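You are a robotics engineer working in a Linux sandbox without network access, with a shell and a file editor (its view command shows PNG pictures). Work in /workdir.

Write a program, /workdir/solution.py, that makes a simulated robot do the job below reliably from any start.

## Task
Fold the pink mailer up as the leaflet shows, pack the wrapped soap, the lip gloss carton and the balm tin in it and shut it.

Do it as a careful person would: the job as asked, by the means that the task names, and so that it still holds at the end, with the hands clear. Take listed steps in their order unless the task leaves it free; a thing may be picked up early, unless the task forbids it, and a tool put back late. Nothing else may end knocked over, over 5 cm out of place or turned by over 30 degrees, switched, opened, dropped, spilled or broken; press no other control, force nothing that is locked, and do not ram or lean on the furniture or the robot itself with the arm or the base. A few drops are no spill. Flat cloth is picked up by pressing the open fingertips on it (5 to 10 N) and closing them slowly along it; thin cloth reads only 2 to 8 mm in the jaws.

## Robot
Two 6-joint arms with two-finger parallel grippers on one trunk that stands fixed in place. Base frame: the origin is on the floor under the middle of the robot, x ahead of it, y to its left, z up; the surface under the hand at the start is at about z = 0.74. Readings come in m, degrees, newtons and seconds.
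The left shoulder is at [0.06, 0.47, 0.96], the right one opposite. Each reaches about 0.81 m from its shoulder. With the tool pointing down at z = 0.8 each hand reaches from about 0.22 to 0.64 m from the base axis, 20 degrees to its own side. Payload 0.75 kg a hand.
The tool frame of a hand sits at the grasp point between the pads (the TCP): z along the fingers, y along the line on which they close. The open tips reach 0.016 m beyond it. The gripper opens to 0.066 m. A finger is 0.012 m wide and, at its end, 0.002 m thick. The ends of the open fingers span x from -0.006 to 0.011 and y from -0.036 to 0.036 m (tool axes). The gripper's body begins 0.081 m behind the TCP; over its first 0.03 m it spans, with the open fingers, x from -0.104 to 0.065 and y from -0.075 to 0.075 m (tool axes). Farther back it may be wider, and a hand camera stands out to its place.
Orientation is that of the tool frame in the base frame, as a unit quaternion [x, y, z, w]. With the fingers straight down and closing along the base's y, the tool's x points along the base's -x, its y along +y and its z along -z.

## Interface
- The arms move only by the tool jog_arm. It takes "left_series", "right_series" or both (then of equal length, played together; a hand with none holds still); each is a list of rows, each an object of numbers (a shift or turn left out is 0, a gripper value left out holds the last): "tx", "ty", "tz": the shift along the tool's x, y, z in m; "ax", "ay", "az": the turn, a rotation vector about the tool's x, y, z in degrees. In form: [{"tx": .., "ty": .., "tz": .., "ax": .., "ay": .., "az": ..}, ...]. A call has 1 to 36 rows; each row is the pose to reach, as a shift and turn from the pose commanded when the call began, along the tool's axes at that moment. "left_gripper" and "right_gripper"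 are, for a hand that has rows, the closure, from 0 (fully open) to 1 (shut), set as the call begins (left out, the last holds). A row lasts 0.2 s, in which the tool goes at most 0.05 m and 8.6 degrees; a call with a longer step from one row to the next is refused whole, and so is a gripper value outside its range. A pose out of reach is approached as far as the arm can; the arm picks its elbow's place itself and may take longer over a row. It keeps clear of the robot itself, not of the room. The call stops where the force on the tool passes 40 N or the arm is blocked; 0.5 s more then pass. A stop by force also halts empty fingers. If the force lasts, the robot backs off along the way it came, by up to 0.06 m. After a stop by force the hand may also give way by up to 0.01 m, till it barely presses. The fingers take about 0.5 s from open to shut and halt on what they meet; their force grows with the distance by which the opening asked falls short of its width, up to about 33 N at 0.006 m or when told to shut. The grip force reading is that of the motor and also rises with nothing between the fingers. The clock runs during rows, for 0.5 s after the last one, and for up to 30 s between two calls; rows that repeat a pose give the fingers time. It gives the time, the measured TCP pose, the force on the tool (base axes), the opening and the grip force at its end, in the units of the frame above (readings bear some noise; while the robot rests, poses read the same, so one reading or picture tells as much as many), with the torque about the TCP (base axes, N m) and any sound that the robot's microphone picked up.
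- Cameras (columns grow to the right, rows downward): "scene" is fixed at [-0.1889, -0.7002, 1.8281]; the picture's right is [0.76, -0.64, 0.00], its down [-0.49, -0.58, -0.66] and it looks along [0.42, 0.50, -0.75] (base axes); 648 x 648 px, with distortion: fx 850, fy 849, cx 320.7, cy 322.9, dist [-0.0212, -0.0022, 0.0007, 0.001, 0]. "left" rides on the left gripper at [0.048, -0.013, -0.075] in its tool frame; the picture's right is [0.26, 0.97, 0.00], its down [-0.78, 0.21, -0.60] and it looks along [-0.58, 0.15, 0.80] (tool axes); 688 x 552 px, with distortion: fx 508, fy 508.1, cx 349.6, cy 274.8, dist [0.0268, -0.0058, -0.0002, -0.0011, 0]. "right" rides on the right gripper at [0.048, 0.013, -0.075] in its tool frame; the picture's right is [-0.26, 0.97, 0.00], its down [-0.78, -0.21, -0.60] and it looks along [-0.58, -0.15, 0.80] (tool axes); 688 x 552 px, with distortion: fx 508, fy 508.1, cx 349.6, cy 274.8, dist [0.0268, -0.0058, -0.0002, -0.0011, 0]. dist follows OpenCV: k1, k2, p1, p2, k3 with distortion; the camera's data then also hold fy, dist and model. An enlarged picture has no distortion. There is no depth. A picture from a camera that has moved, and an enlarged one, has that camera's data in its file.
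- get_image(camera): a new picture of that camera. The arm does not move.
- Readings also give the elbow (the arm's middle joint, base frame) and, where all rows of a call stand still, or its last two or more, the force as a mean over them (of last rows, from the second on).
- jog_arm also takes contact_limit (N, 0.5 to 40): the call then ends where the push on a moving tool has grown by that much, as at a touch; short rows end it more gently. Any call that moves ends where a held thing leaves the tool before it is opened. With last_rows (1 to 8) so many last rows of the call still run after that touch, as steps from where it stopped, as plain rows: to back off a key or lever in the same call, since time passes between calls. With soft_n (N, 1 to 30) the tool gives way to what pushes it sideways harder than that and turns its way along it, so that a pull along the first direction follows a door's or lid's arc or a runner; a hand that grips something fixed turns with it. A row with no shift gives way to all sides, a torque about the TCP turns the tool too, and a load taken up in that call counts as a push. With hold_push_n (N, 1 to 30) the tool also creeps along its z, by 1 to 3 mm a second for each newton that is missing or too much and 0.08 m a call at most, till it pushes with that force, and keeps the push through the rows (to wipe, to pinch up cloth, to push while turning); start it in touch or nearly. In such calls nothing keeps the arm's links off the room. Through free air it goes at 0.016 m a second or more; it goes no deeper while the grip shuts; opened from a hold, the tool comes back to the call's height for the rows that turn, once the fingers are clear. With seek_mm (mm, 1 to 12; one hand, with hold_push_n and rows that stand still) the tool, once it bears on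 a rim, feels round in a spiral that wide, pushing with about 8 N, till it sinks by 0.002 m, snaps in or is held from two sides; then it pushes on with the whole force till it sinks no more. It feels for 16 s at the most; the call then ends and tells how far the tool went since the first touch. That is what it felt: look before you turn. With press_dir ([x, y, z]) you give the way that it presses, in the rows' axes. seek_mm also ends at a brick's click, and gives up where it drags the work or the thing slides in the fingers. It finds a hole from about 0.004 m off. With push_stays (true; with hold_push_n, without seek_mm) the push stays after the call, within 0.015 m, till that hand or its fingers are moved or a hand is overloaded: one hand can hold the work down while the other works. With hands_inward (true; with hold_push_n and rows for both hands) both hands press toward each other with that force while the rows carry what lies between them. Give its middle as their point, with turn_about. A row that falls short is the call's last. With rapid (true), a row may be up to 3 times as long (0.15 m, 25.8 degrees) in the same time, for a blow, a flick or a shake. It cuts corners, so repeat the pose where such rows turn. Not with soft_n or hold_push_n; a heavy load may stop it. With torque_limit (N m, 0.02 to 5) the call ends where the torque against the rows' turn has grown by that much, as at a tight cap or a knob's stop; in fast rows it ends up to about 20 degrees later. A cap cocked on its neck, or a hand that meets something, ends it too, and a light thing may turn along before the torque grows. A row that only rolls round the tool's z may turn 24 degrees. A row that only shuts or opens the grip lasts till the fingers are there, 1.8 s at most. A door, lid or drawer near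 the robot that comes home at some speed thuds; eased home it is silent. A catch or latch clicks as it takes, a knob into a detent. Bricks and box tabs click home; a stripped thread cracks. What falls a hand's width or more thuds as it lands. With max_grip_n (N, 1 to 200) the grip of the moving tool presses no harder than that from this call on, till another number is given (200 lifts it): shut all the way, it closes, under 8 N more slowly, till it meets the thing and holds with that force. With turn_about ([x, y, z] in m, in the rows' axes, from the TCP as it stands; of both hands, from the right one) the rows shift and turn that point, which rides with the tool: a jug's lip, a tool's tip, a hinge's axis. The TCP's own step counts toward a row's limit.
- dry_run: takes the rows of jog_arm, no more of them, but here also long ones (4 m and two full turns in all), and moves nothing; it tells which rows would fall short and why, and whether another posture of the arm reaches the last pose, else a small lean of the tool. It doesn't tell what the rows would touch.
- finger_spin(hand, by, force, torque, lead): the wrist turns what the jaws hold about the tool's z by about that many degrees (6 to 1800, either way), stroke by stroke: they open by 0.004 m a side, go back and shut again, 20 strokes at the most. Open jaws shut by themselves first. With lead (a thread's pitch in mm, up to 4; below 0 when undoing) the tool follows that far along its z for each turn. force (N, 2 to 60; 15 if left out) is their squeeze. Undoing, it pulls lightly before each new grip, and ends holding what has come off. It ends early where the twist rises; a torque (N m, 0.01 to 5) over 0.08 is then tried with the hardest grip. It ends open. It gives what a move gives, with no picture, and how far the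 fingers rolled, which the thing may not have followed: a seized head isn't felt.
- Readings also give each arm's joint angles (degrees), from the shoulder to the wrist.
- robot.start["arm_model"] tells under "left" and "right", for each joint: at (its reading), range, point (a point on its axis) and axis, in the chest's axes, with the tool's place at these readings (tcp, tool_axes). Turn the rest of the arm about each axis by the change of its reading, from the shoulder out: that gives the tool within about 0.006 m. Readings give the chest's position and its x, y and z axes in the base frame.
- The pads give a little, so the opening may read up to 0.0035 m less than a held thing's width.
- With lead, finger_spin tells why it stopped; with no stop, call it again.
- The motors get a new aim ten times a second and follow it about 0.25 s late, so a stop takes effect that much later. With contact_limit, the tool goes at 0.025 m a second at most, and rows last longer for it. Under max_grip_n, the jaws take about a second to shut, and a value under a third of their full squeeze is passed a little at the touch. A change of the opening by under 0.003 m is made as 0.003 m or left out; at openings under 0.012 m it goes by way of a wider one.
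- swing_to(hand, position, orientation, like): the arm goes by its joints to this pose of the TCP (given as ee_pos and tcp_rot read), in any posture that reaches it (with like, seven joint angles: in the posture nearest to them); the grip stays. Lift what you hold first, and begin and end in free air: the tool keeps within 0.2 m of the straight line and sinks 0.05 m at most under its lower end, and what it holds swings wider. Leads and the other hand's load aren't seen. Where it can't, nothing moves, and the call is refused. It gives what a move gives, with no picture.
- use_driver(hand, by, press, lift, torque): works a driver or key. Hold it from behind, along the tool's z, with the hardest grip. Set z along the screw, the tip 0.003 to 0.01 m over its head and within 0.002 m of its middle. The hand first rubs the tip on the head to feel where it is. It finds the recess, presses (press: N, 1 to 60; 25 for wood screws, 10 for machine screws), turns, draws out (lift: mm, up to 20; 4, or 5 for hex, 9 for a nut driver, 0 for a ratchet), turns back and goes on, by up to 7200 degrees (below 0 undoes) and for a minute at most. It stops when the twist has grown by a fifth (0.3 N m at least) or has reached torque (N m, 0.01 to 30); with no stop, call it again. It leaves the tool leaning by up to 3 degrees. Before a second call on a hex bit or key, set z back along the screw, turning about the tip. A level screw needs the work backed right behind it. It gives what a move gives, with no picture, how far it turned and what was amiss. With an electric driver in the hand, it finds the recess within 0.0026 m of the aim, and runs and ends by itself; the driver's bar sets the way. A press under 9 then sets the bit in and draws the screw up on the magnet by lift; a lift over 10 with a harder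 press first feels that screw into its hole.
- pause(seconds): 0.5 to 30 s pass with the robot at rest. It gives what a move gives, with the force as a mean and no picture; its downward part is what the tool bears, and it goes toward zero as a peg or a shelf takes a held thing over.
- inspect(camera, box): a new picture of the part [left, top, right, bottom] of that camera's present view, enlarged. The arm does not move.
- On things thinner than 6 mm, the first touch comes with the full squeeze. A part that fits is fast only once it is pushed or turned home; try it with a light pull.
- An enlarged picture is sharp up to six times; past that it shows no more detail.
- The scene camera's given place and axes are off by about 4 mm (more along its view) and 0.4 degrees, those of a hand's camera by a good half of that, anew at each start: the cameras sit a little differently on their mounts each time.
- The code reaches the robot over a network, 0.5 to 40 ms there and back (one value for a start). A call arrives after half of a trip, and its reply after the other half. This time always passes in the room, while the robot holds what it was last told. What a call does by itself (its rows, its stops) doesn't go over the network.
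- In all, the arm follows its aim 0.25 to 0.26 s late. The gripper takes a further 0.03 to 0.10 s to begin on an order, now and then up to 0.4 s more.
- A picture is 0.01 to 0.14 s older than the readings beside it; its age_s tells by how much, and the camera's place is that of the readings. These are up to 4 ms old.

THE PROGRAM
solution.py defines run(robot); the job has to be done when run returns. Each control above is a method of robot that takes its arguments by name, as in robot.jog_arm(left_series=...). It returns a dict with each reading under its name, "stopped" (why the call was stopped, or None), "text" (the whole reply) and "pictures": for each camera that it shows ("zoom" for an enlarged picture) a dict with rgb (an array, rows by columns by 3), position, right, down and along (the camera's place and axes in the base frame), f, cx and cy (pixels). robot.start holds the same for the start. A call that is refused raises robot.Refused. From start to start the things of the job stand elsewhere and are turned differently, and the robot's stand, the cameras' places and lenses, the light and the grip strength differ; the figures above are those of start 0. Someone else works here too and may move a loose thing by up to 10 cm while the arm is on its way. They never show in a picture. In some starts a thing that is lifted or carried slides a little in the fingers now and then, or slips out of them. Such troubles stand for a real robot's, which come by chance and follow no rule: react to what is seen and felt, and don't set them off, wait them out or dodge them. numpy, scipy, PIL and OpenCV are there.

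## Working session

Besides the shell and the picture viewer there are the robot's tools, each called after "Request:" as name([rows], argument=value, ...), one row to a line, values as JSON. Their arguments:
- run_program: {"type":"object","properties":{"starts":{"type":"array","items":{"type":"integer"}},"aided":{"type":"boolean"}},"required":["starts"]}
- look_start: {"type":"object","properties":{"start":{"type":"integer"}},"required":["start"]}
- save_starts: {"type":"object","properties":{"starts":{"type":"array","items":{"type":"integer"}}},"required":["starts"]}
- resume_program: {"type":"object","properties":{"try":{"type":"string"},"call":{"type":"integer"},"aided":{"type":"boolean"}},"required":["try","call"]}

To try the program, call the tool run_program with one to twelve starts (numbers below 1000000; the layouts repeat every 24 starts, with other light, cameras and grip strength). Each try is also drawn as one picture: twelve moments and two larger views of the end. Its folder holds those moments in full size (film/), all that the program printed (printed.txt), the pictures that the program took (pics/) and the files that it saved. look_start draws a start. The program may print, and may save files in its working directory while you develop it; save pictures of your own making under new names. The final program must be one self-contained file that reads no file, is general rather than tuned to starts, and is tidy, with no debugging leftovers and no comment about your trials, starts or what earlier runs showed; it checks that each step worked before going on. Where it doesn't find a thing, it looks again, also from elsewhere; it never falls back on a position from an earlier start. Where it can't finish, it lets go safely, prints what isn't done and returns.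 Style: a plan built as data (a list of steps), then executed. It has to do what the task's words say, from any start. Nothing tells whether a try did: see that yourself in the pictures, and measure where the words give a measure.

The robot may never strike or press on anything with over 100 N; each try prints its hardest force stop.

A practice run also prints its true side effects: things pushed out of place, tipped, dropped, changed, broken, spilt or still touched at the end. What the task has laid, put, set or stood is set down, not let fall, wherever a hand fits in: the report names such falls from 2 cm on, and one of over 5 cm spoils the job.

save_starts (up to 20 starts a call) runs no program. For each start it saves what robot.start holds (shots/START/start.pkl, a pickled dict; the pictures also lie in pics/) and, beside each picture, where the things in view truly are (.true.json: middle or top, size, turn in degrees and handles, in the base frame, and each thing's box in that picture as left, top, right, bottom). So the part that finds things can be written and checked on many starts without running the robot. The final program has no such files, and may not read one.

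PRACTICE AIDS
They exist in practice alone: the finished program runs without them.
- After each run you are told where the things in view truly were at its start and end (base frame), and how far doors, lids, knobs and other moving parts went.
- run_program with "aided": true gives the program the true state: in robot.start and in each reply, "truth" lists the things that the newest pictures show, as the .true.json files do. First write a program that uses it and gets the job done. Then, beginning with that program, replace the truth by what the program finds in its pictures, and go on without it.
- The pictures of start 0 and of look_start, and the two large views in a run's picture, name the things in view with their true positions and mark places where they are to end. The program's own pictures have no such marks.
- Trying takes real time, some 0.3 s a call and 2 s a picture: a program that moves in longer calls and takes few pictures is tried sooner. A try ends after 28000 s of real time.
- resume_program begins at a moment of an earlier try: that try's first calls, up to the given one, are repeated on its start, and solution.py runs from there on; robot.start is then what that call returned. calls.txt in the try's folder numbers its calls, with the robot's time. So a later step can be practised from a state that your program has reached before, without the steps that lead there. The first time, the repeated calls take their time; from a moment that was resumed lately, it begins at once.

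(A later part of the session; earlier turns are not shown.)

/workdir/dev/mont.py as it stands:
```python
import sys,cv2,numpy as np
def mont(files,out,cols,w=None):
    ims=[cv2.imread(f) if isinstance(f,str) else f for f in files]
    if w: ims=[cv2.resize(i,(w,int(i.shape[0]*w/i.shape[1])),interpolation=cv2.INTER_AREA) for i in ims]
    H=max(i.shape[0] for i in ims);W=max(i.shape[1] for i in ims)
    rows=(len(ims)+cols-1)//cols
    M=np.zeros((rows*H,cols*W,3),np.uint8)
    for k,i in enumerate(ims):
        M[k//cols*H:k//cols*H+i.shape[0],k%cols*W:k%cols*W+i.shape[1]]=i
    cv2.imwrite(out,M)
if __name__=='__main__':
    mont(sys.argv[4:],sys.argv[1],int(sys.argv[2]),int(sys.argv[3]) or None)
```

```bash
cd /workdir && cat src/10_geometry.py src/20_arm.py
```

```text
import cv2
import numpy as np
from scipy import ndimage
from scipy.optimize import least_squares
from scipy.spatial.transform import Rotation

# Lengths are in metres and angles in degrees unless a name says otherwise.
MM = 0.001
TABLE = 0.74
HANDS = ("left", "right")
EX, EY, EZ = np.eye(3)


class Trouble(Exception):
    """A step that could not be done."""


# ---------------------------------------------------------------- geometry

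def unit(v):
    v = np.asarray(v, float)
    return v / np.linalg.norm(v)


def turn(axis, degrees):
    return cv2.Rodrigues(np.asarray(axis, float) * np.radians(degrees))[0]


def pose(R, p=(0, 0, 0)):
    T = np.eye(4)
    T[:3, :3], T[:3, 3] = R, p
    return T


def shift(x=0.0, y=0.0, z=0.0):
    return pose(np.eye(3), (x, y, z))


def flat(x, y, yaw, z=0.0):
    return pose(turn(EZ, yaw), (x, y, z))


def yaw_of(T):
    return np.degrees(np.arctan2(T[1, 0], T[0, 0]))


def inv(T):
    return pose(T[:3, :3].T, -T[:3, :3].T @ T[:3, 3])


def apply(T, points):
    return np.asarray(points, float) @ T[:3, :3].T + T[:3, 3]


def twist(x):
    """The pose of a shift (m) and a rotation vector (radians)."""
    return pose(cv2.Rodrigues(np.array(x[3:6], float))[0], x[:3])


def rotvec(R):
    return Rotation.from_matrix(R[:3, :3]).as_rotvec()


def apart(A, B):
    """Distance and angle between two poses."""
    cosine = (np.trace(A[:3, :3].T @ B[:3, :3]) - 1) / 2
    return np.linalg.norm(A[:3, 3] - B[:3, 3]), np.degrees(np.arccos(np.clip(cosine, -1, 1)))


def blend(A, B, s):
    R = A[:3, :3] @ cv2.Rodrigues(rotvec(A[:3, :3].T @ B[:3, :3]) * s)[0]
    return pose(R, A[:3, 3] * (1 - s) + B[:3, 3] * s)


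def wrap(degrees, period=360):
    return (degrees + period / 2) % period - period / 2


def soften(r):
    """Residuals under a Cauchy loss."""
    return np.sign(r) * np.sqrt(np.log1p(r * r))


def facing(heading, tilt, roll=0.0):
    """Tool axes: fingers tilted from straight down toward a heading, then rolled.

    With no roll the jaws close along a level line and the camera is underneath."""
    return turn(EZ, heading) @ turn(EY, 180 - tilt) @ turn(EZ, roll)


# ---------------------------------------------------------------- one arm

UPPER_ARM, FOREARM, WRIST_TO_TCP, ELBOW_BEND = 0.3059, 0.3, 0.1997, 11.23
JOINT_LOW = np.array([-172, -100, 16, -170, -100, -170.0])
JOINT_HIGH = np.array([172, 67.5, 172, 170, 122, 170.0])
JOINT_FRICTION = np.array([0.2, 1.1, 0.5, 0.3, 0.3, 0.32])    # degrees of lag
JOINT_SAG = np.array([0.0, 0.2, 0.1, 0.6, 0.6, 0.0])          # degrees per N m
FULL_OPENING = 0.066
TIP_X, TIP_Z = 0.0032, 0.0159


def tip(finger=0, opening=FULL_OPENING):
    """The end of a finger (-1 or 1 along the tool's y; 0 is between them), in tool axes."""
    return np.array([TIP_X, finger * opening / 2, TIP_Z])


class Arm:
    """Kinematics of an arm, with what has been learnt of its offsets and friction."""

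    def __init__(self, name):
        self.name = name
        self.sense = -1 if name == "left" else 1
        self.shoulder = np.array([0.06, -0.47 * self.sense, 0.96])
        self.offset = np.zeros(6)          # true joint angles less their readings
        self.camera = np.eye(4)            # the camera's true pose in the tool frame
        self.bias = np.zeros((2, 6))       # lag that the model misses, going down and up
        self.lead = np.zeros(6)            # the way that each joint was last driven
        self.joints = self.aim = self.command = None
        self.opening = FULL_OPENING

    def chain(self, q):
        """The joints' axes, points on them and the tool's pose."""
        R1 = turn(EZ, self.sense * q[0])
        elbow = self.shoulder + R1 @ turn(EY, q[1] + ELBOW_BEND)[:, 2] * UPPER_ARM
        R2 = R1 @ turn(EY, q[1] + q[2])
        wrist = elbow + R2[:, 2] * FOREARM
        R3 = R2 @ turn(EZ, self.sense * q[3])
        R = R3 @ turn(EY, q[4]) @ turn(EZ, self.sense * q[5])
        axes = np.array([self.sense * EZ, R1[:, 1], R1[:, 1],
                         self.sense * R2[:, 2], R3[:, 1], self.sense * R[:, 2]])
        points = np.array([self.shoulder, self.shoulder, elbow, wrist, wrist, wrist])
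        return axes, points, pose(R, wrist + R[:, 2] * WRIST_TO_TCP)

    def tool(self, q=None):
        return self.chain(self.joints if q is None else q)[2]

    def jacobian(self, q):
        """Shift of the TCP for a degree of each joint."""
        axes, points, T = self.chain(q)
        return np.cross(axes, T[:3, 3] - points).T * np.radians(1)

    def solve(self, T):
        """Joint angles for a tool pose, or None where it is out of reach."""
        w = T[:3, 3] - WRIST_TO_TCP * T[:3, 2] - self.shoulder
        d = np.linalg.norm(w)
        if not 0.05 < d < UPPER_ARM + FOREARM:
            return None
        heading = np.degrees(np.arctan2(w[1], w[0]))
        bend = np.degrees(np.arccos((d * d - UPPER_ARM ** 2 - FOREARM ** 2) / (2 * UPPER_ARM * FOREARM)))
        lean = np.degrees(np.arctan2(np.hypot(w[0], w[1]), w[2])
                          - np.arccos((d * d + UPPER_ARM ** 2 - FOREARM ** 2) / (2 * UPPER_ARM * d)))
        R = (turn(EZ, heading) @ turn(EY, lean + bend)).T @ T[:3, :3]
        roll, pitch, spin = np.degrees([np.arctan2(R[1, 2], R[0, 2]), np.arccos(np.clip(R[2, 2], -1, 1)),
                                        np.arctan2(R[2, 1], -R[2, 0])])
        return np.array([self.sense * heading, lean - ELBOW_BEND, bend + ELBOW_BEND,
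                         self.sense * roll, pitch, self.sense * spin])

    def margin(self, T):
        """Degrees that a pose leaves to the joints' limits and to a straight wrist."""
        q = self.solve(T)
        if q is None:
            return -90.0
        q = q - self.offset
        return min((q - JOINT_LOW).min(), (JOINT_HIGH - q).min(), q[4] - 8)

    def weight_torque(self, q):
        axes, points, T = self.chain(q)
        masses = ((0.79, 0.3 * points[1] + 0.7 * points[2], 1), (0.73, (points[2] + points[3]) / 2, 2),
                  (0.115, points[3] + 0.04 * T[:3, 2], 4), (0.6, apply(T, (-0.015, 0, -0.1)), 5))
        torque = np.zeros(6)
        for mass, centre, last in masses:
            lever = centre - points[:last + 1]
            torque[:last + 1] += 9.81 * mass * (lever[:, 0] * axes[:last + 1, 1] - lever[:, 1] * axes[:last + 1, 0])
        return torque

    def order(self, q, lead):
        """The pose to command for the joints to come to rest at q when driven the ways of lead."""
        up = (lead + 1) / 2
        lag = JOINT_SAG * self.weight_torque(q) - JOINT_FRICTION * lead + self.bias[0] * (1 - up) + self.bias[1] * up
        return self.tool(q - self.offset - lag)

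    def read(self, reply):
        """Take the joints from a reply, refined by the finer reading of the TCP."""
        q = np.array(reply[self.name + "_joint angles"], float)[[0, 1, 3, 4, 5, 6]]
        J = self.jacobian(q)
        miss = np.array(reply[self.name + "_ee_pos"]) - self.tool(q)[:3, 3]
        q += J.T @ np.linalg.solve(J @ J.T + np.eye(3) * (0.12 * MM / 0.05) ** 2, miss)
        self.joints = q + self.offset
        self.opening = reply[self.name + "_opening"]

    def rest(self):
        """The robot holds the arm where it is read."""
        self.command = self.tool(self.joints - self.offset)
        self.aim, self.lead = self.joints.copy(), np.zeros(6)

    def learn(self, moved):
        """Take up the lag seen after a move through free air."""
        for j in np.flatnonzero((abs(self.lead) > 0.99) & moved):
            self.bias[int(self.lead[j] > 0), j] += np.clip(0.85 * (self.joints[j] - self.aim[j]), -0.6, 0.6)
        self.bias = np.clip(self.bias, -1.2, 1.2)


# ---------------------------------------------------------------- both arms

class Rig:
    """Moves both arms along paths of true tool poses."""

    def __init__(self, robot):
        self.robot = robot
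        self.arms = {name: Arm(name) for name in HANDS}
        self.note(robot.start)
        for arm in self.arms.values():
            arm.rest()
            arm.camera = inv(arm.command) @ camera_pose(robot.start["pictures"][arm.name])

    def note(self, reply):
        self.reply = reply
        for arm in self.arms.values():
            arm.read(reply)

    def anchor(self):
        """Make the commanded poses known."""
        for arm in self.arms.values():
            self.note(self.robot.swing_to(
                hand=arm.name, position=arm.command[:3, 3].tolist(),
                orientation=Rotation.from_matrix(arm.command[:3, :3]).as_quat().tolist()))

    def picture(self, camera):
        return self.robot.get_image(camera=camera)["pictures"][camera]

    def send(self, orders, jaws, **options):
        """Play commanded poses; tell whether they ran to their end."""
        count = len(next(iter(orders.values())))
        for first in range(0, count, 36):
            call = dict(options)
            for name, poses in orders.items():
                steps = [inv(self.arms[name].command) @ T for T in poses[first:first + 36]]
                call[name + "_series"] = [
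                    dict(zip(("tx", "ty", "tz", "ax", "ay", "az"), [*S[:3, 3].tolist(), *np.degrees(rotvec(S)).tolist()]))
                    for S in steps]
                if name in jaws:
                    call[name + "_gripper"] = float(np.clip(1 - jaws[name] / FULL_OPENING, 0, 1))
            self.note(self.robot.jog_arm(**call))
            if self.reply["stopped"] and "commanded pose is now the measured" in self.reply["stopped"]:
                for arm in self.arms.values():
                    arm.rest()
                return False
            for name, poses in orders.items():
                self.arms[name].command = poses[first:first + 36][-1]
        return True

    def play(self, tracks, jaws=None, wait=0, free=False, **options):
        """Follow rows of true joint angles, leading each joint by its friction."""
        jaws = jaws or {}
        arms = [self.arms[name] for name in set(tracks) | set(jaws)]
        count = max([len(rows) for rows in tracks.values()] + [1])
        before = {arm.name: arm.joints.copy() for arm in arms}
        orders = {arm.name: [arm.command] for arm in arms}
        for k in range(count):
            goals, leads = {}, {}
            for arm in arms:
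                rows = tracks.get(arm.name, [arm.aim])
                goals[arm] = rows[min(k, len(rows) - 1)]
                leads[arm] = np.clip(arm.lead + (goals[arm] - arm.aim) / 0.04, -1, 1)
            if any((abs(leads[arm] - arm.lead) * JOINT_FRICTION)[:3].max() > 0.6 for arm in arms):
                self.extend(orders, {arm.name: arm.order(arm.aim, leads[arm]) for arm in arms})
            for arm in arms:
                arm.aim, arm.lead = goals[arm], leads[arm]
            self.extend(orders, {arm.name: arm.order(arm.aim, arm.lead) for arm in arms})
        done = self.send({name: poses[1:] + poses[-1:] * wait for name, poses in orders.items()}, jaws, **options)
        if done and free:
            for arm in arms:
                arm.learn(abs(arm.joints - before[arm.name]) > 0.15)
        return done

    @staticmethod
    def extend(orders, poses):
        """Add one pose for each hand, in as many rows as the longest step needs."""
        gaps = [apart(orders[name][-1], T) for name, T in poses.items()]
        count = int(max(max(d / 0.047, a / 8.0) for d, a in gaps)) + 1
        for name, T in poses.items():
            last = orders[name][-1]
            orders[name] += [blend(last, T, (k + 1) / count) for k in range(count)]

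    def reach(self, name, T):
        q = self.arms[name].solve(T)
        if q is None:
            raise Trouble(f"a pose is out of the {name} hand's reach")
        return q

    def line(self, ways, speed=0.05, **options):
        """Go straight through the poses given for each hand; the hands pass theirs together."""
        ways = {name: [way] if isinstance(way, np.ndarray) else list(way) for name, way in ways.items()}
        at = {name: self.arms[name].tool(self.arms[name].aim) for name in ways}
        tracks = {name: [] for name in ways}
        for k in range(max(map(len, ways.values()))):
            to = {name: way[min(k, len(way) - 1)] for name, way in ways.items()}
            longest = max(max(d, a * 0.0015) for d, a in (apart(at[name], to[name]) for name in ways))
            count = int(longest / (0.2 * speed) + 0.8) or 1
            for name in ways:
                tracks[name] += [self.reach(name, blend(at[name], to[name], (i + 1) / count)) for i in range(count)]
            at = to
        return self.play(tracks, **options)

    def glide(self, ways, **options):
        """Go through the poses given for each hand by turning the joints evenly."""
        ways = {name: [way] if isinstance(way, np.ndarray) else list(way) for name, way in ways.items()}
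        at = {name: self.arms[name].aim for name in ways}
        tracks = {name: [] for name in ways}
        legs = max(map(len, ways.values()))
        for k in range(legs):
            to = {name: self.reach(name, way[min(k, len(way) - 1)]) for name, way in ways.items()}
            count = int(max((abs(to[name] - at[name]) / (3.5, 3.5, 4.5, 6, 6, 7)).max() for name in ways)) + 1
            shares = list((np.arange(count) + 1) / count)
            if k == legs - 1:
                shares[-1:] = [1 - 0.4 / count, 1 - 0.1 / count, 1]
            for name in ways:
                tracks[name] += [at[name] + (to[name] - at[name]) * s for s in shares]
            at = to
        return self.play(tracks, **{"free": True, **options})

    def settle(self, *names, within=0.6 * MM):
        """Correct hands that stand in free air until they are where they were sent."""
        for _ in range(4):
            orders = {}
            for arm in (self.arms[name] for name in names):
                miss, J = arm.aim - arm.joints, arm.jacobian(arm.aim)
                if np.linalg.norm(J @ miss) > within:
                    wrong = np.linalg.norm(J, axis=0) * abs(miss) > within / 3
                    arm.lead[wrong] = np.sign(miss[wrong])
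                    orders[arm.name] = wrong
            if not orders:
                return
            self.play({name: [self.arms[name].aim] for name in orders})
            for name, wrong in orders.items():
                self.arms[name].learn(wrong)

    def jaws(self, openings, wait=3, **options):
        return self.play({}, jaws=openings, wait=wait, **options)
```

```bash
cd /workdir && cat src/30_camera.py src/40_blank.py src/50_survey.py dev/harness.py dev/mk.sh
```

```text
# ---------------------------------------------------------------- cameras

def camera_pose(picture):
    R = np.column_stack([picture["right"], picture["down"], picture["along"]])
    return pose(Rotation.from_matrix(R).as_matrix(), picture["position"])


def pixels(picture, points):
    """Where points, given in the camera's axes, lie in the picture."""
    depth = np.maximum(points[..., 2], 1e-3)
    x, y = points[..., 0] / depth, points[..., 1] / depth
    if picture.get("dist") is not None:
        k1, k2, p1, p2, _ = picture["dist"]
        r2 = np.minimum(x * x + y * y, 2)
        gain = 1 + k1 * r2 + k2 * r2 * r2
        x, y = (x * gain + 2 * p1 * x * y + p2 * (r2 + 2 * x * x),
                y * gain + p1 * (r2 + 2 * y * y) + 2 * p2 * x * y)
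    return np.stack([picture["cx"] + picture["f"] * x, picture["cy"] + picture.get("fy", picture["f"]) * y], -1)


def sample(image, at):
    at = np.clip(at, -1e4, 1e4).astype(np.float32)
    return cv2.remap(image, at[..., 0], at[..., 1], cv2.INTER_LINEAR, borderMode=cv2.BORDER_REPLICATE)


def in_view(picture, at, border=3):
    height, width = picture["rgb"].shape[:2]
    return (at[..., 0] > border) & (at[..., 0] < width - 1 - border) & \
        (at[..., 1] > border) & (at[..., 1] < height - 1 - border)


def edge_normals(picture, T, points, along, inside):
    """Picture places of edge points and the normals there that lead away from the inside points."""
    at = pixels(picture, apply(T, points))
    tangent = pixels(picture, apply(T, points + 1e-4 * along)) - at
    normal = tangent[:, ::-1] * (1, -1) / (np.linalg.norm(tangent, axis=1, keepdims=True) + 1e-12)
    return at, normal * np.sign(((at - pixels(picture, apply(T, inside))) * normal).sum(1, keepdims=True))


def finger_outline():
    """Points, directions and inner points of the open fingers' ends as the hand's camera sees them."""
    points, along = [], []
    for side in (-1, 1):
        for share, back in zip(np.linspace(0.15, 0.85, 8), np.linspace(2, 16, 8)):
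            points += [(8.05 - 9.67 * share, side * 33, 15.9),
                       (-1.62 - 0.352 * back, side * (33 + 0.095 * back), 15.9 - back),
                       (8.05 + 0.209 * back, side * (35.9 + 0.408 * back), 15.9 - back)]
            along += [(1, 0, 0), (-0.352, side * 0.095, -1), (0.209, side * 0.408, -1)]
    points = np.array(points) * MM
    return points, np.array(along, float), np.sign(points) * (0, 0.034, 0) + (0.002, 0, 0.006)


def fit_mount(pictures, camera):
    """The camera's pose in the tool frame, from where the open fingers show in its pictures."""
    points, along, inside = finger_outline()
    greys = [cv2.GaussianBlur(p["rgb"].astype(np.float32).mean(2), (0, 0), 0.8) for p in pictures]
    x = np.zeros(6)
    for span in (40, 25, 12, 6, 3):
        at, normal = edge_normals(pictures[0], inv(camera @ twist(x)), points, along, inside)
        steps = np.arange(-span, span + 0.01, 0.25)
        rise = 0
        for grey in greys:
            profile = sample(grey, at[:, None] + steps[:, None] * normal[:, None])
            rise += ndimage.gaussian_filter1d(profile, 3, order=1) / (ndimage.minimum_filter1d(profile, 25) + 40)
        seen = at + steps[rise.argmax(1), None] * normal

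        def misses(x):
            across = ((pixels(pictures[0], apply(inv(camera @ twist(x)), points)) - seen) * normal).sum(1)
            return np.r_[soften(across / max(span / 6, 0.5)), x[:3] / 0.0025, x[3:] / 0.004]
        x = least_squares(misses, x, x_scale=0.003).x
    return camera @ twist(x)


def pink_map(picture):
    """A picture that is positive on the pink card, and the brightness as a share of the card's."""
    if "pink" not in picture:
        smooth = cv2.GaussianBlur(picture["rgb"].astype(np.float32), (0, 0), 0.8) + 8
        red, green, blue = np.moveaxis(smooth, 2, 0)
        hue, light = np.log(blue / green) + 0.9 * np.log(red / green), smooth.max(2)
        lit = light > 0.35 * np.percentile(light, 80)
        wood = min(np.percentile(hue[lit], 15), -0.12)
        rosy = lit & (hue > max(wood + 0.3, 0.05))
        card = np.median(hue[rosy]) if rosy.sum() > 500 else 0.27
        light /= np.median(light[rosy]) if rosy.sum() > 500 else 200
        picture["hue"] = ((hue - wood) / (card - wood)).astype(np.float32)
        picture["light"] = light
        picture["pink"] = np.minimum(picture["hue"] - 0.6, light - 0.55).astype(np.float32)
    return picture["pink"], picture["light"]


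# ---------------------------------------------------------------- the flat blank
# The mailer's frame lies on the table under the middle of its floor: x (u) runs to the
# right along the front wall, y (v) toward the lid.

CARD = 3 * MM
HALF_OUTLINE = np.array([
    (0, -111), (6, -113), (9.5, -117), (11, -122), (90.6, -122), (90.6, -120.4), (120, -118.4), (145, -104.8),
    (145, -66.4), (141.4, -62.4), (141.4, -60.5), (156.4, -60.5), (156.4, -56.4), (224.4, -53.2), (224.4, -42),
    (227.5, -40), (227.5, -22), (224.4, -20), (224.4, 20), (227.5, 22), (227.5, 40), (224.4, 42), (224.4, 53.2),
    (156.4, 56.4), (156.4, 60.5), (141.4, 60.5), (141.4, 62.4), (145, 66.4), (145, 104.4), (120, 118.2),
    (90.6, 120.2), (90.6, 122.6), (82, 122.6), (82, 125), (91, 126.6), (100, 131), (108.4, 137), (116.4, 144.6),
    (124.4, 154.4), (130.4, 162.6), (136, 173), (136, 211.6), (82, 230), (82, 237.2), (77.4, 237.2), (77.4, 273),
    (75.4, 281.6), (70.4, 288.8), (63.6, 293), (57, 294), (0, 294)]) * MM
OUTLINE = np.vstack([HALF_OUTLINE[:-1], (HALF_OUTLINE * (-1, 1))[:0:-1]])
SLOTS = [(np.array([(-2.3, -12.3), (-2.3, 12.3), (2.3, 12.3), (2.3, -12.3)]) + (u, v)) * MM
         for u in (-86.9, 86.9) for v in (-31, 31)]


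def along_polygon(polygon, step, shortest=4 * MM):
    """Points spread over a polygon's sides, and the sides' directions."""
    points, along = [], []
    for a, b in zip(polygon, np.roll(polygon, -1, 0)):
        length = np.linalg.norm(b - a)
        if length >= shortest:
            count = max(1, int(length / step))
            points += [a + (b - a) * (k + 0.5) / count for k in range(count)]
            along += [(b - a) / length] * count
    return np.array(points), np.array(along)


def blank_edges():
    parts = [along_polygon(OUTLINE, 4 * MM)] + [along_polygon(slot, 8 * MM) for slot in SLOTS]
    points, along = (np.vstack(rows) for rows in zip(*parts))
    points, along = np.insert(points, 2, CARD, 1), np.insert(along, 2, 0, 1)
    return points, along, points + np.cross(EZ, along) * MM


def match_blank(picture, T, span):
    """Find the blank's edges near where they would be with the blank at T in the camera's axes."""
    pink, light = pink_map(picture)
    points, along, inside = blank_edges()
    at, normal = edge_normals(picture, T, points, along, inside)
    steps = np.arange(-span, span + 0.01, 0.5 if span < 12 else 1)
    profile = sample(pink, at[:, None] + steps[:, None] * normal[:, None])
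    leaves = (profile[:, :-1] > 0) & (profile[:, 1:] <= 0)
    where = steps[:-1] + (steps[1] - steps[0]) * profile[:, :-1] / np.where(leaves, -np.diff(profile), 1)
    if span > 8:
        leaves &= sample(light, at[:, None] + (where + 14)[..., None] * normal[:, None]) > 0.3
    nearest = np.arange(len(at)), np.where(leaves, abs(where), 1e9).argmin(1)
    found = leaves[nearest] & in_view(picture, at) & (apply(T, points)[:, 2] > 0.03)
    return points[found], (at + where[nearest][:, None] * normal)[found], normal[found]


def blank_misses(picture, T, match):
    points, seen, normal = match
    return ((pixels(picture, apply(T, points)) - seen) * normal).sum(1)


def fit_blank(picture, guess, slack=(0.02, 0.1), spans=(70, 50, 35, 20, 10, 5, 3)):
    """The blank's pose in the camera's axes, and the edges that agree with it."""
    x = np.zeros(6)
    for span in spans:
        match = match_blank(picture, twist(x) @ guess, span)
        x = least_squares(lambda x: np.r_[soften(blank_misses(picture, twist(x) @ guess, match) / max(span / 6, 0.6)),
                                          x[:3] / slack[0], x[3:] / slack[1]],
                          x, max_nfev=15, x_scale=[0.01] * 3 + [0.05] * 3).x
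    T = twist(x) @ guess
    good = abs(blank_misses(picture, T, match)) < 1.2
    return T, tuple(part[good] for part in match)


def table_view(picture, image, step=0.004, z=TABLE):
    """An image of a fixed camera, seen from straight above: rows along x, columns along y."""
    x, y = np.meshgrid(np.arange(0, 0.9, step), np.arange(-0.65, 0.7, step), indexing="ij")
    at = pixels(picture, apply(inv(camera_pose(picture)), np.stack([x, y, np.full_like(x, z)], -1)))
    return sample(image, at), in_view(picture, at, 0), (0, -0.65)


def find_blank(picture):
    """The flat blank's pose on the table in the scene picture, and the share of it that shows."""
    step = 0.004
    pink, light = pink_map(picture)
    score = np.where(pink > 0, 1.0, np.where((picture["hue"] < 0.35) & (light > 0.4), -1.0, 0)).astype(np.float32)
    view, shown, corner = table_view(picture, score, step)
    view = cv2.copyMakeBorder(view * shown, 85, 85, 85, 85, cv2.BORDER_CONSTANT)
    best = (-1e9,)
    for yaw in range(-180, 180, 3):
        shape = np.zeros((171, 171), np.float32)
        corners = (OUTLINE @ turn(EZ, yaw)[:2, :2].T / step + 85)[:, ::-1]
        cv2.fillPoly(shape, [np.round(corners * 16).astype(np.int32)], 1, shift=4)
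        fit = cv2.matchTemplate(view, 2 * shape - cv2.dilate(shape, np.ones((9, 9))), cv2.TM_CCORR) / shape.sum()
        row, column = np.unravel_index(fit.argmax(), fit.shape)
        best = max(best, (fit.max(), corner[0] + row * step, corner[1] + column * step, yaw))
    x, seeing = np.array(best[1:]), inv(camera_pose(picture))
    for span in (10, 6, 4, 3):
        match = match_blank(picture, seeing @ flat(*x, TABLE), span)
        if len(match[0]) < 30:
            return flat(*x, TABLE), 0.0
        x = least_squares(lambda x: soften(blank_misses(picture, seeing @ flat(*x, TABLE), match)),
                          x, x_scale=(0.01, 0.01, 3)).x
    return flat(*x, TABLE), (abs(blank_misses(picture, seeing @ flat(*x, TABLE), match)) < 1.5).sum() / len(blank_edges()[0])


def calibrate(arms, views, guess):
    """Joint offsets of both arms and the blank's pose, from hand pictures of the flat blank.

    A view is an arm, its joint readings, and the blank's pose in that camera with its edges."""
    start = np.r_[guess[:2, 3], yaw_of(guess), TABLE]

    def misses(x, floor):
        out = [(x[:4] - start) / (0.012, 0.012, 1.5, 0.002), (x[4:].reshape(2, 6) / (2, 1.5, 1.5, 4, 4, 4)).ravel()]
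        for arm, readings, seen, match in views:
            offset = x[4:10] if arm.name == "left" else x[10:]
            error = inv(seen) @ inv(arm.tool(readings + offset) @ arm.camera) @ flat(*x[:4])
            points = match[0]
            middle = points.mean(0)
            out.append(soften(np.r_[(apply(error, middle) - middle) / 0.0012, rotvec(error) / 0.004] / floor) * floor)
        return np.concatenate(out)
    x = np.r_[start, arms["left"].offset, arms["right"].offset]
    for floor in (20, 4, 2):
        x = least_squares(misses, x, args=(floor,), x_scale=np.r_[0.01, 0.01, 1, 0.01, np.ones(12)]).x
    spread = np.sqrt(np.mean(misses(x, 2)[16:] ** 2))
    return flat(*x[:4]), {"left": x[4:10], "right": x[10:]}, spread


# ---------------------------------------------------------------- getting to know the place

def parked(name):
    return pose(facing(0, 0), (0.32, 0.47 if name == "left" else -0.42, 1.0))


def survey_poses(arm, blank):
    """Poses of varied wrist angles from which a hand's camera sees the flat blank."""
    poses = []
    for swing, tilt, roll, u, v in ((-35, 35, -80, 0.08, 0.04), (-30, 20, -30, 0.02, -0.02), (0, 5, 10, 0.08, 0.1),
                                    (25, 40, 20, 0.04, 0.06), (35, 30, 80, 0.1, 0.02), (0, 35, 110, 0.06, 0.05)):
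        target = apply(blank, (arm.sense * u, v, 0))
        bearing = np.degrees(np.arctan2(*(target - arm.shoulder)[1::-1]))
        options = []
        for more_tilt in (0, 10, 20, 30):
            for share in (1, 0.7, 0.4):
                R = facing(bearing + arm.sense * swing * share, tilt + more_tilt, arm.sense * roll * share)
                sight = R @ arm.camera[:3, 2]
                for distance in (0.22, 0.28, 0.36, 0.45):
                    T = pose(R, target - distance * sight - R @ arm.camera[:3, 3])
                    body = apply(T, [(0, 0, 0.016), (0, 0.08, -0.08), (0, -0.08, -0.08), (-0.11, 0, -0.1), (0.07, 0, -0.08)])
                    if arm.margin(T) > 8 and body[:, 2].min() > TABLE + 0.07 and body[:, 0].max() < 0.58 and \
                            (body[body[:, 0] < 0.23, 2] > 0.9).all():
                        options.append((more_tilt / 10 + 4 * (1 - share) + distance * 10, T))
        if options:
            poses.append(min(options, key=lambda option: option[0])[1])
    return poses


def survey(rig):
    """Find the flat blank and calibrate both arms and their cameras on it."""
    rig.anchor()
    rig.glide({name: parked(name) for name in HANDS})
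    scene = rig.picture("scene")
    blank, share = find_blank(scene)
    if share < 0.2:
        raise Trouble("the flat mailer was not found")
    views = []
    for name, arm in rig.arms.items():
        pictures, error = [], np.eye(4)
        for T in survey_poses(arm, blank):
            rig.glide({name: T})
            picture = rig.picture(name)
            seen, match = fit_blank(picture, inv(arm.tool() @ arm.camera) @ blank)
            pictures.append(picture)
            if len(match[0]) > 60:
                views.append((arm, arm.joints - arm.offset, seen, match))
        arm.camera = fit_mount(pictures, arm.camera)
        rig.glide({name: parked(name)})
    blank, offsets, spread = calibrate(rig.arms, views, blank)
    for name, arm in rig.arms.items():
        change = offsets[name] - arm.offset
        arm.offset, arm.aim, arm.joints = offsets[name], arm.aim + change, arm.joints + change
    return blank, scene, views, spread


# ------------------------------------------------ development harness
import pickle, json, os, copy
np.set_printoptions(suppress=True, linewidth=200, precision=1)
class Spy:
    def __init__(s, robot, n=0):
        s._r=robot; s.n=n; s.start=robot.start; s.Refused=robot.Refused; s.T={}; s.log=[]; s._take(robot.start)
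    def _take(s,r):
        s.now={t['name']:t for t in r.get('truth',[])}; s.T.update(s.now)
    def __getattr__(s,k):
        f=getattr(s._r,k)
        def g(**kw):
            s.n+=1
            r=f(**kw); s._take(r)
            if r.get('stopped'): P('STOP',s.n,r['stopped'][:90])
            odd=[l[:260] for l in r.get('text','').split('\n') if not l.startswith(('time_s','left_','right_','chest','left joints','right joints','taken','truth','stopped'))]
            if odd and k!='inspect': P('NOTE',s.n,odd)
            return r
        return g
LOG=open('log.txt','w')
def P(*a,out=True):
    if out: print(*a)
    print(*a,file=LOG,flush=True)
def short(n): return ''.join(w[0] if w not in('wing','lid','top','tuck') else w[:2] for w in n.replace('pink mailer ','').split())
def true_angles(spy): return {short(n):v['now'] for n,v in spy.now.items() if 'now' in v}
def show(spy,tag='',out=True):
    m=spy.now.get('pink mailer')
    P(f'#{spy.n}',tag,(m['centre'],m['yaw'],m['tilt']) if m else None,' '.join(f"{n}={v:.0f}" for n,v in sorted(true_angles(spy).items()) if abs(v)>0.9),out=out)
def true_box(spy):
    t=spy.now; m=t['pink mailer']
    loc={'right outer wall':(0.094,0),'left outer wall':(-0.094,0),'front wall':(0,-0.0595),'back wall':(0,0.0595)}
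    A=[(0,0)];Bp=[m['centre'][:2]]
    for k,v in loc.items():
        if 'pink mailer '+k in t: A.append(v);Bp.append(t['pink mailer '+k]['pivot'][:2])
    A=np.array(A);Bp=np.array(Bp);a=A-A.mean(0);b=Bp-Bp.mean(0)
    yaw=np.degrees(np.arctan2((a[:,0]*b[:,1]-a[:,1]*b[:,0]).sum(),(a*b).sum())) if len(A)>3 else m['yaw']
    return flat(*(Bp.mean(0)-turn(EZ,yaw)[:2,:2]@A.mean(0)),yaw,0.74)
def save(name,spy,obj):
    rig=obj if isinstance(obj,Rig) else obj.rig
    r=rig.robot; rig.robot=None; rep=rig.reply; rig.reply={k:v for k,v in rep.items() if k!='pictures'}
    def plain(o):
        if isinstance(o,(Rig,Arm)) or type(o).__name__ in('Job','Mailer'): return ('OBJ',type(o).__name__,{k:plain(v) for k,v in o.__dict__.items()})
        if isinstance(o,dict): return {k:plain(v) for k,v in o.items()}
        return o
    pickle.dump((spy.n,plain(obj)),open(f'ck_{name}.pkl','wb')); rig.robot=r; rig.reply=rep
    P('CK',name,spy.n)
def load(path,robot=None):
    n,o=pickle.load(open('/workdir/runs/'+path,'rb'))
    def build(o):
        if isinstance(o,tuple) and len(o)==3 and isinstance(o[0],str) and o[0]=='OBJ':
            x=object.__new__(globals()[o[1]]); x.__dict__.update({k:build(v) for k,v in o[2].items()}); return x
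        if isinstance(o,dict): return {k:build(v) for k,v in o.items()}
        return o
    o=build(o)
    if robot is None: return o
    spy=Spy(robot,n); (o if isinstance(o,Rig) else o.rig).robot=spy
    return spy,o
def miss(rig,h):
    a=rig.arms[h]; return (a.tool()[:3,3]-a.tool(a.aim)[:3,3])*1000
def put(R,p,point):
    return pose(R,np.asarray(p,float)-R@point)
#!/bin/bash
# usage: dev/mk.sh < experiment  -> solution.py
cd /workdir; cat src/[1-8]*.py dev/harness.py - > solution.py; python3 -m py_compile solution.py
```

```bash
cd /workdir && sed -n '/^def put/,$p' solution.py; ls start0/pics runs/014_start9 runs/014_start9/pics runs/014_start9/film; ls out; cat shots/9/pics/*scene.true.json | head -150
```

```text
def put(R,p,point):
    return pose(R,np.asarray(p,float)-R@point)
def run(robot):
    spy,rig=load('013_start9/ck_lifted.pkl',robot); B=shift(0.003,0.004,0)@rig.B
    L,R=rig.arms['left'],rig.arms['right']; ft=tip(-1)
    F=lambda u,z,t=55: B@put(facing(0,t,90),(u,0,z),ft)
    rig.line({'left':[F(-0.205,0.012,40),F(-0.19,0.012,55)]},speed=0.02); show(spy,'under'); rig.picture('left')
    G=lambda u,z,t=65: B@put(facing(0,t,90),(u,0,z),ft)
    rig.line({'left':[G(-0.16,0.015)]},speed=0.02); show(spy,'in'); rig.picture('left')
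    for u,z in ((-0.135,0.025),(-0.115,0.035),(-0.10,0.04)):
        rig.line({'left':[G(u,z)]},speed=0.03); rig.picture('left'); show(spy,'push'); P(miss(rig,'left'))
        rig.line({'left':[G(u-0.04,z-0.01)]},speed=0.03); show(spy,' back')
    rig.line({'left':[G(-0.2,0.03)]},speed=0.03); rig.picture('left'); show(spy,' far')
    spy.pause(seconds=10); show(spy,' 10s'); spy.pause(seconds=30); show(spy,' 40s')
    for u,z in ((-0.08,0.04),(-0.06,0.035)):
        rig.line({'left':[G(u,z)]},speed=0.03); rig.picture('left'); show(spy,'push'); P(miss(rig,'left'))
        rig.line({'left':[G(-0.16,0.03)]},speed=0.03); show(spy,' back')
    rig.picture('left'); rig.picture('scene')
runs/014_start9:
calls.txt
film
film.png
log.txt
pics
printed.txt
solution.py

runs/014_start9/film:
00_54s.png
01_59s.png
02_73s.png
03_78s.png
04_90s.png
05_96s.png
06_106s.png
07_112s.png
08_136s.png
09_166s.png
10_184s.png
11_184s.png

runs/014_start9/pics:
088_left.json
088_left.png
091_left.json
091_left.png
093_left.json
093_left.png
095_left.json
095_left.png
099_left.json
099_left.png
103_left.json
103_left.png
106_left.json
106_left.png
112_left.json
112_left.png
116_left.json
116_left.png
118_left.json
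118_left.png
119_scene.json
119_scene.png

start0/pics:
000_left.json
000_left.png
000_right.json
000_right.png
000_scene.json
000_scene.png
010_start1.pkl
010_start9.pkl
m.png
m2.png
{"time_s": 0.0, "things": [{"name": "pink mailer", "centre": [0.357, 0.155, 0.741], "size": [0.186, 0.118, 0.003], "yaw": -78.0, "tilt": 0, "foot_top_z": [0.74, 0.743], "box": [189, 235, 280, 320]}, {"name": "wrapped soap", "centre": [0.314, -0.269, 0.755], "size": [0.075, 0.048, 0.018], "yaw": 53.0, "tilt": 0, "foot_top_z": [0.746, 0.764], "box": [310, 441, 350, 493]}, {"name": "pink mailer inside", "top": [0.361, 0.156, 0.743], "size": [0.142, 0.091], "yaw": -78.0}, {"name": "lip gloss carton", "centre": [0.381, -0.32, 0.755], "size": [0.095, 0.022, 0.018], "yaw": 53.0, "tilt": 0, "foot_top_z": [0.746, 0.764], "box": [375, 444, 399, 509]}, {"name": "balm tin", "centre": [0.445, -0.369, 0.754], "size": [0.048, 0.048, 0.017], "yaw": 53.0, "tilt": 0, "foot_top_z": [0.746, 0.763], "box": [424, 467, 458, 501]}, {"name": "project board", "centre": [0.381, -0.32, 0.743], "size": [0.14, 0.26, 0.006], "yaw": 53.0, "tilt": 0, "foot_top_z": [0.74, 0.746], "box": [292, 426, 477, 538]}, {"name": "pink mailer right front ear", "centre": [0.294, 0.023, 0.741], "handles": [[0.303, 0.003, 0.741]], "moves": "turns", "axis": [-0.98, -0.21, 0.0], "pivot": [0.287, 0.048, 0.741], "now": -0.0, "shut_open": [90.0, 0.0]}, {"name": "pink mailer front wall", "centre": [0.269, 0.136, 0.741], "moves": "turns", "axis": [-0.21, 0.98, 0.0], "pivot": [0.299, 0.143, 0.741], "now": 0.0, "shut_open": [90.0, 0.0], "box": [160, 264, 245, 330]}, {"name": "pink mailer right outer wall", "centre": [0.384, 0.033, 0.741], "moves": "turns", "axis": [-0.98, -0.21, 0.0], "pivot": [0.377, 0.064, 0.741], "now": -0.0, "shut_open": [90.0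, 0.0], "box": [301, 304, 325, 326]}, {"name": "pink mailer right wall top", "centre": [0.391, -0.001, 0.741], "moves": "turns", "axis": [-0.98, -0.21, 0.0], "pivot": [0.39, 0.002, 0.741], "now": 0.0, "shut_open": [90.0, 0.0], "box": [297, 313, 325, 332]}, {"name": "pink mailer right inner wall", "centre": [0.398, -0.034, 0.741], "handles": [[0.403, -0.057, 0.741]], "moves": "turns", "axis": [-0.98, -0.21, 0.0], "pivot": [0.392, -0.004, 0.741], "now": 0.0, "shut_open": [90.0, 0.0], "box": [288, 315, 347, 370]}, {"name": "pink mailer right back ear", "centre": [0.469, 0.061, 0.741], "handles": [[0.469, 0.039, 0.741]], "moves": "turns", "axis": [-0.98, -0.21, 0.0], "pivot": [0.465, 0.087, 0.741], "now": 0.0, "shut_open": [90.0, 0.0], "box": [317, 285, 332, 307]}, {"name": "pink mailer back wall", "centre": [0.446, 0.174, 0.741], "moves": "turns", "axis": [0.21, -0.98, 0.0], "pivot": [0.415, 0.168, 0.741], "now": -0.0, "shut_open": [90.0, 0.0], "box": [242, 221, 289, 271]}, {"name": "pink mailer left front ear", "centre": [0.245, 0.25, 0.741], "handles": [[0.245, 0.271, 0.741]], "moves": "turns", "axis": [0.98, 0.21, 0.0], "pivot": [0.249, 0.224, 0.741], "now": -0.0, "shut_open": [90.0, 0.0], "box": [153, 249, 188, 280]}, {"name": "pink mailer left outer wall", "centre": [0.331, 0.277, 0.741], "moves": "turns", "axis": [0.98, 0.21, 0.0], "pivot": [0.337, 0.246, 0.741], "now": -0.0, "shut_open": [90.0, 0.0], "box": [170, 218, 241, 263]}, {"name": "pink mailer left wall top", "centre": [0.323, 0.312, 0.741], "moves": "turns", "axis": [0.98, 0.21, 0.0], "pivot": [0.324, 0.308, 0.741], "now": 0.0, "shut_open": [90.0, 0.0], "box": [170, 220, 213, 244]}]}
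```

View /workdir/start0/pics/000_scene.png

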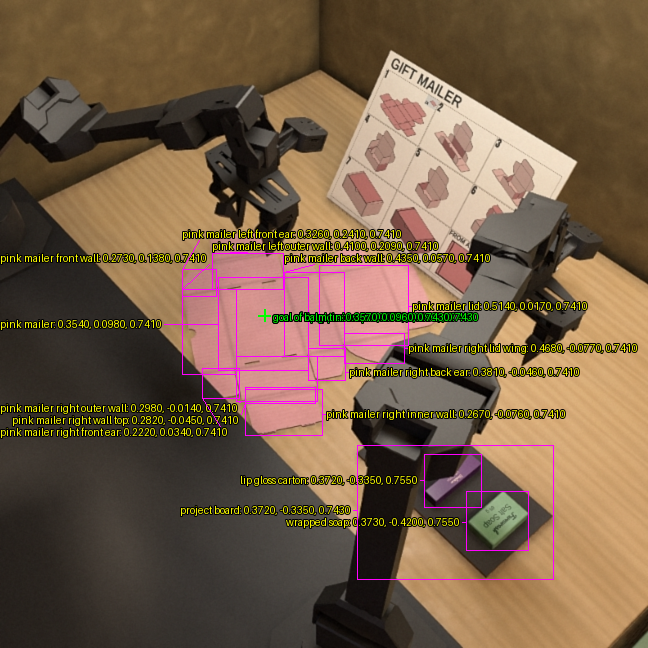

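```bash
cd /workdir && find runs -name '*zoom*.png' | head -20; cat runs/014_start9/printed.txt | tail -30; python3 dev/mont.py out/m.png 4 400 runs/014_start9/pics/*left.png runs/014_start9/pics/119_scene.png
```

```text
runs/008_start6/pics/011_zoom.png
runs/008_start6/pics/021_zoom.png
runs/008_start6/pics/023_zoom.png
runs/008_start6/pics/018_zoom.png
runs/008_start6/pics/028_zoom.png
runs/008_start6/pics/026_zoom.png
runs/008_start6/pics/031_zoom.png
runs/003_start4/pics/004_zoom.png
runs/003_start4/pics/008_zoom.png
runs/003_start4/pics/005_zoom.png
runs/003_start4/pics/007_zoom.png
runs/003_start4/pics/009_zoom.png
runs/003_start4/pics/001_zoom.png
runs/003_start4/pics/006_zoom.png
runs/003_start4/pics/010_zoom.png
runs/003_start4/pics/003_zoom.png
runs/003_start4/pics/002_zoom.png
runs/007_start4/pics/005_zoom.png
runs/007_start4/pics/009_zoom.png
runs/007_start4/pics/014_zoom.png
#71 under ([0.361, 0.161, 0.741], -78.0, 0) liw=4 low=9 lwto=5
#73 in ([0.36, 0.16, 0.741], -77.0, 0) liw=3 low=13 lwto=4
#76 push ([0.361, 0.16, 0.741], -77.0, 0) liw=1 low=29 lwto=1
[ 0.2  2.4 -1.9]
#77  back ([0.361, 0.16, 0.741], -77.0, 0) liw=1 low=14 lwto=1
#79 push ([0.361, 0.161, 0.741], -77.0, 0) liw=1 low=57 lwto=1
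[ 0.1  2.  -1.1]
#80  back ([0.361, 0.161, 0.741], -77.0, 0) liw=1 low=25 lwto=1
#82 push ([0.361, 0.161, 0.741], -77.0, 0) liw=-4 low=79 lwto=-5
[-0.3  2.4 -1.2]
#83  back ([0.361, 0.161, 0.741], -77.0, 0) liw=-1 low=36 lwto=-1
#85  far ([0.361, 0.161, 0.741], -77.0, 0) liw=-1 low=36 lwto=-1
#86  10s ([0.361, 0.161, 0.741], -77.0, 0) liw=-1 low=36 lwto=-1
#87  40s ([0.361, 0.161, 0.741], -77.0, 0) liw=-1 low=36 lwto=-1
#89 push ([0.361, 0.161, 0.741], -77.0, 0) liw=-14 low=108 lwto=-28
[1.5 3.5 0.3]
#90  back ([0.361, 0.161, 0.741], -77.0, 0) low=52 lwto=-9
#92 push ([0.361, 0.161, 0.741], -77.0, 0) liw=-12 low=136 lwto=-49
[1.3 2.6 0.4]
#93  back ([0.361, 0.161, 0.741], -77.0, 0) liw=-2 low=68 lwto=-24
```

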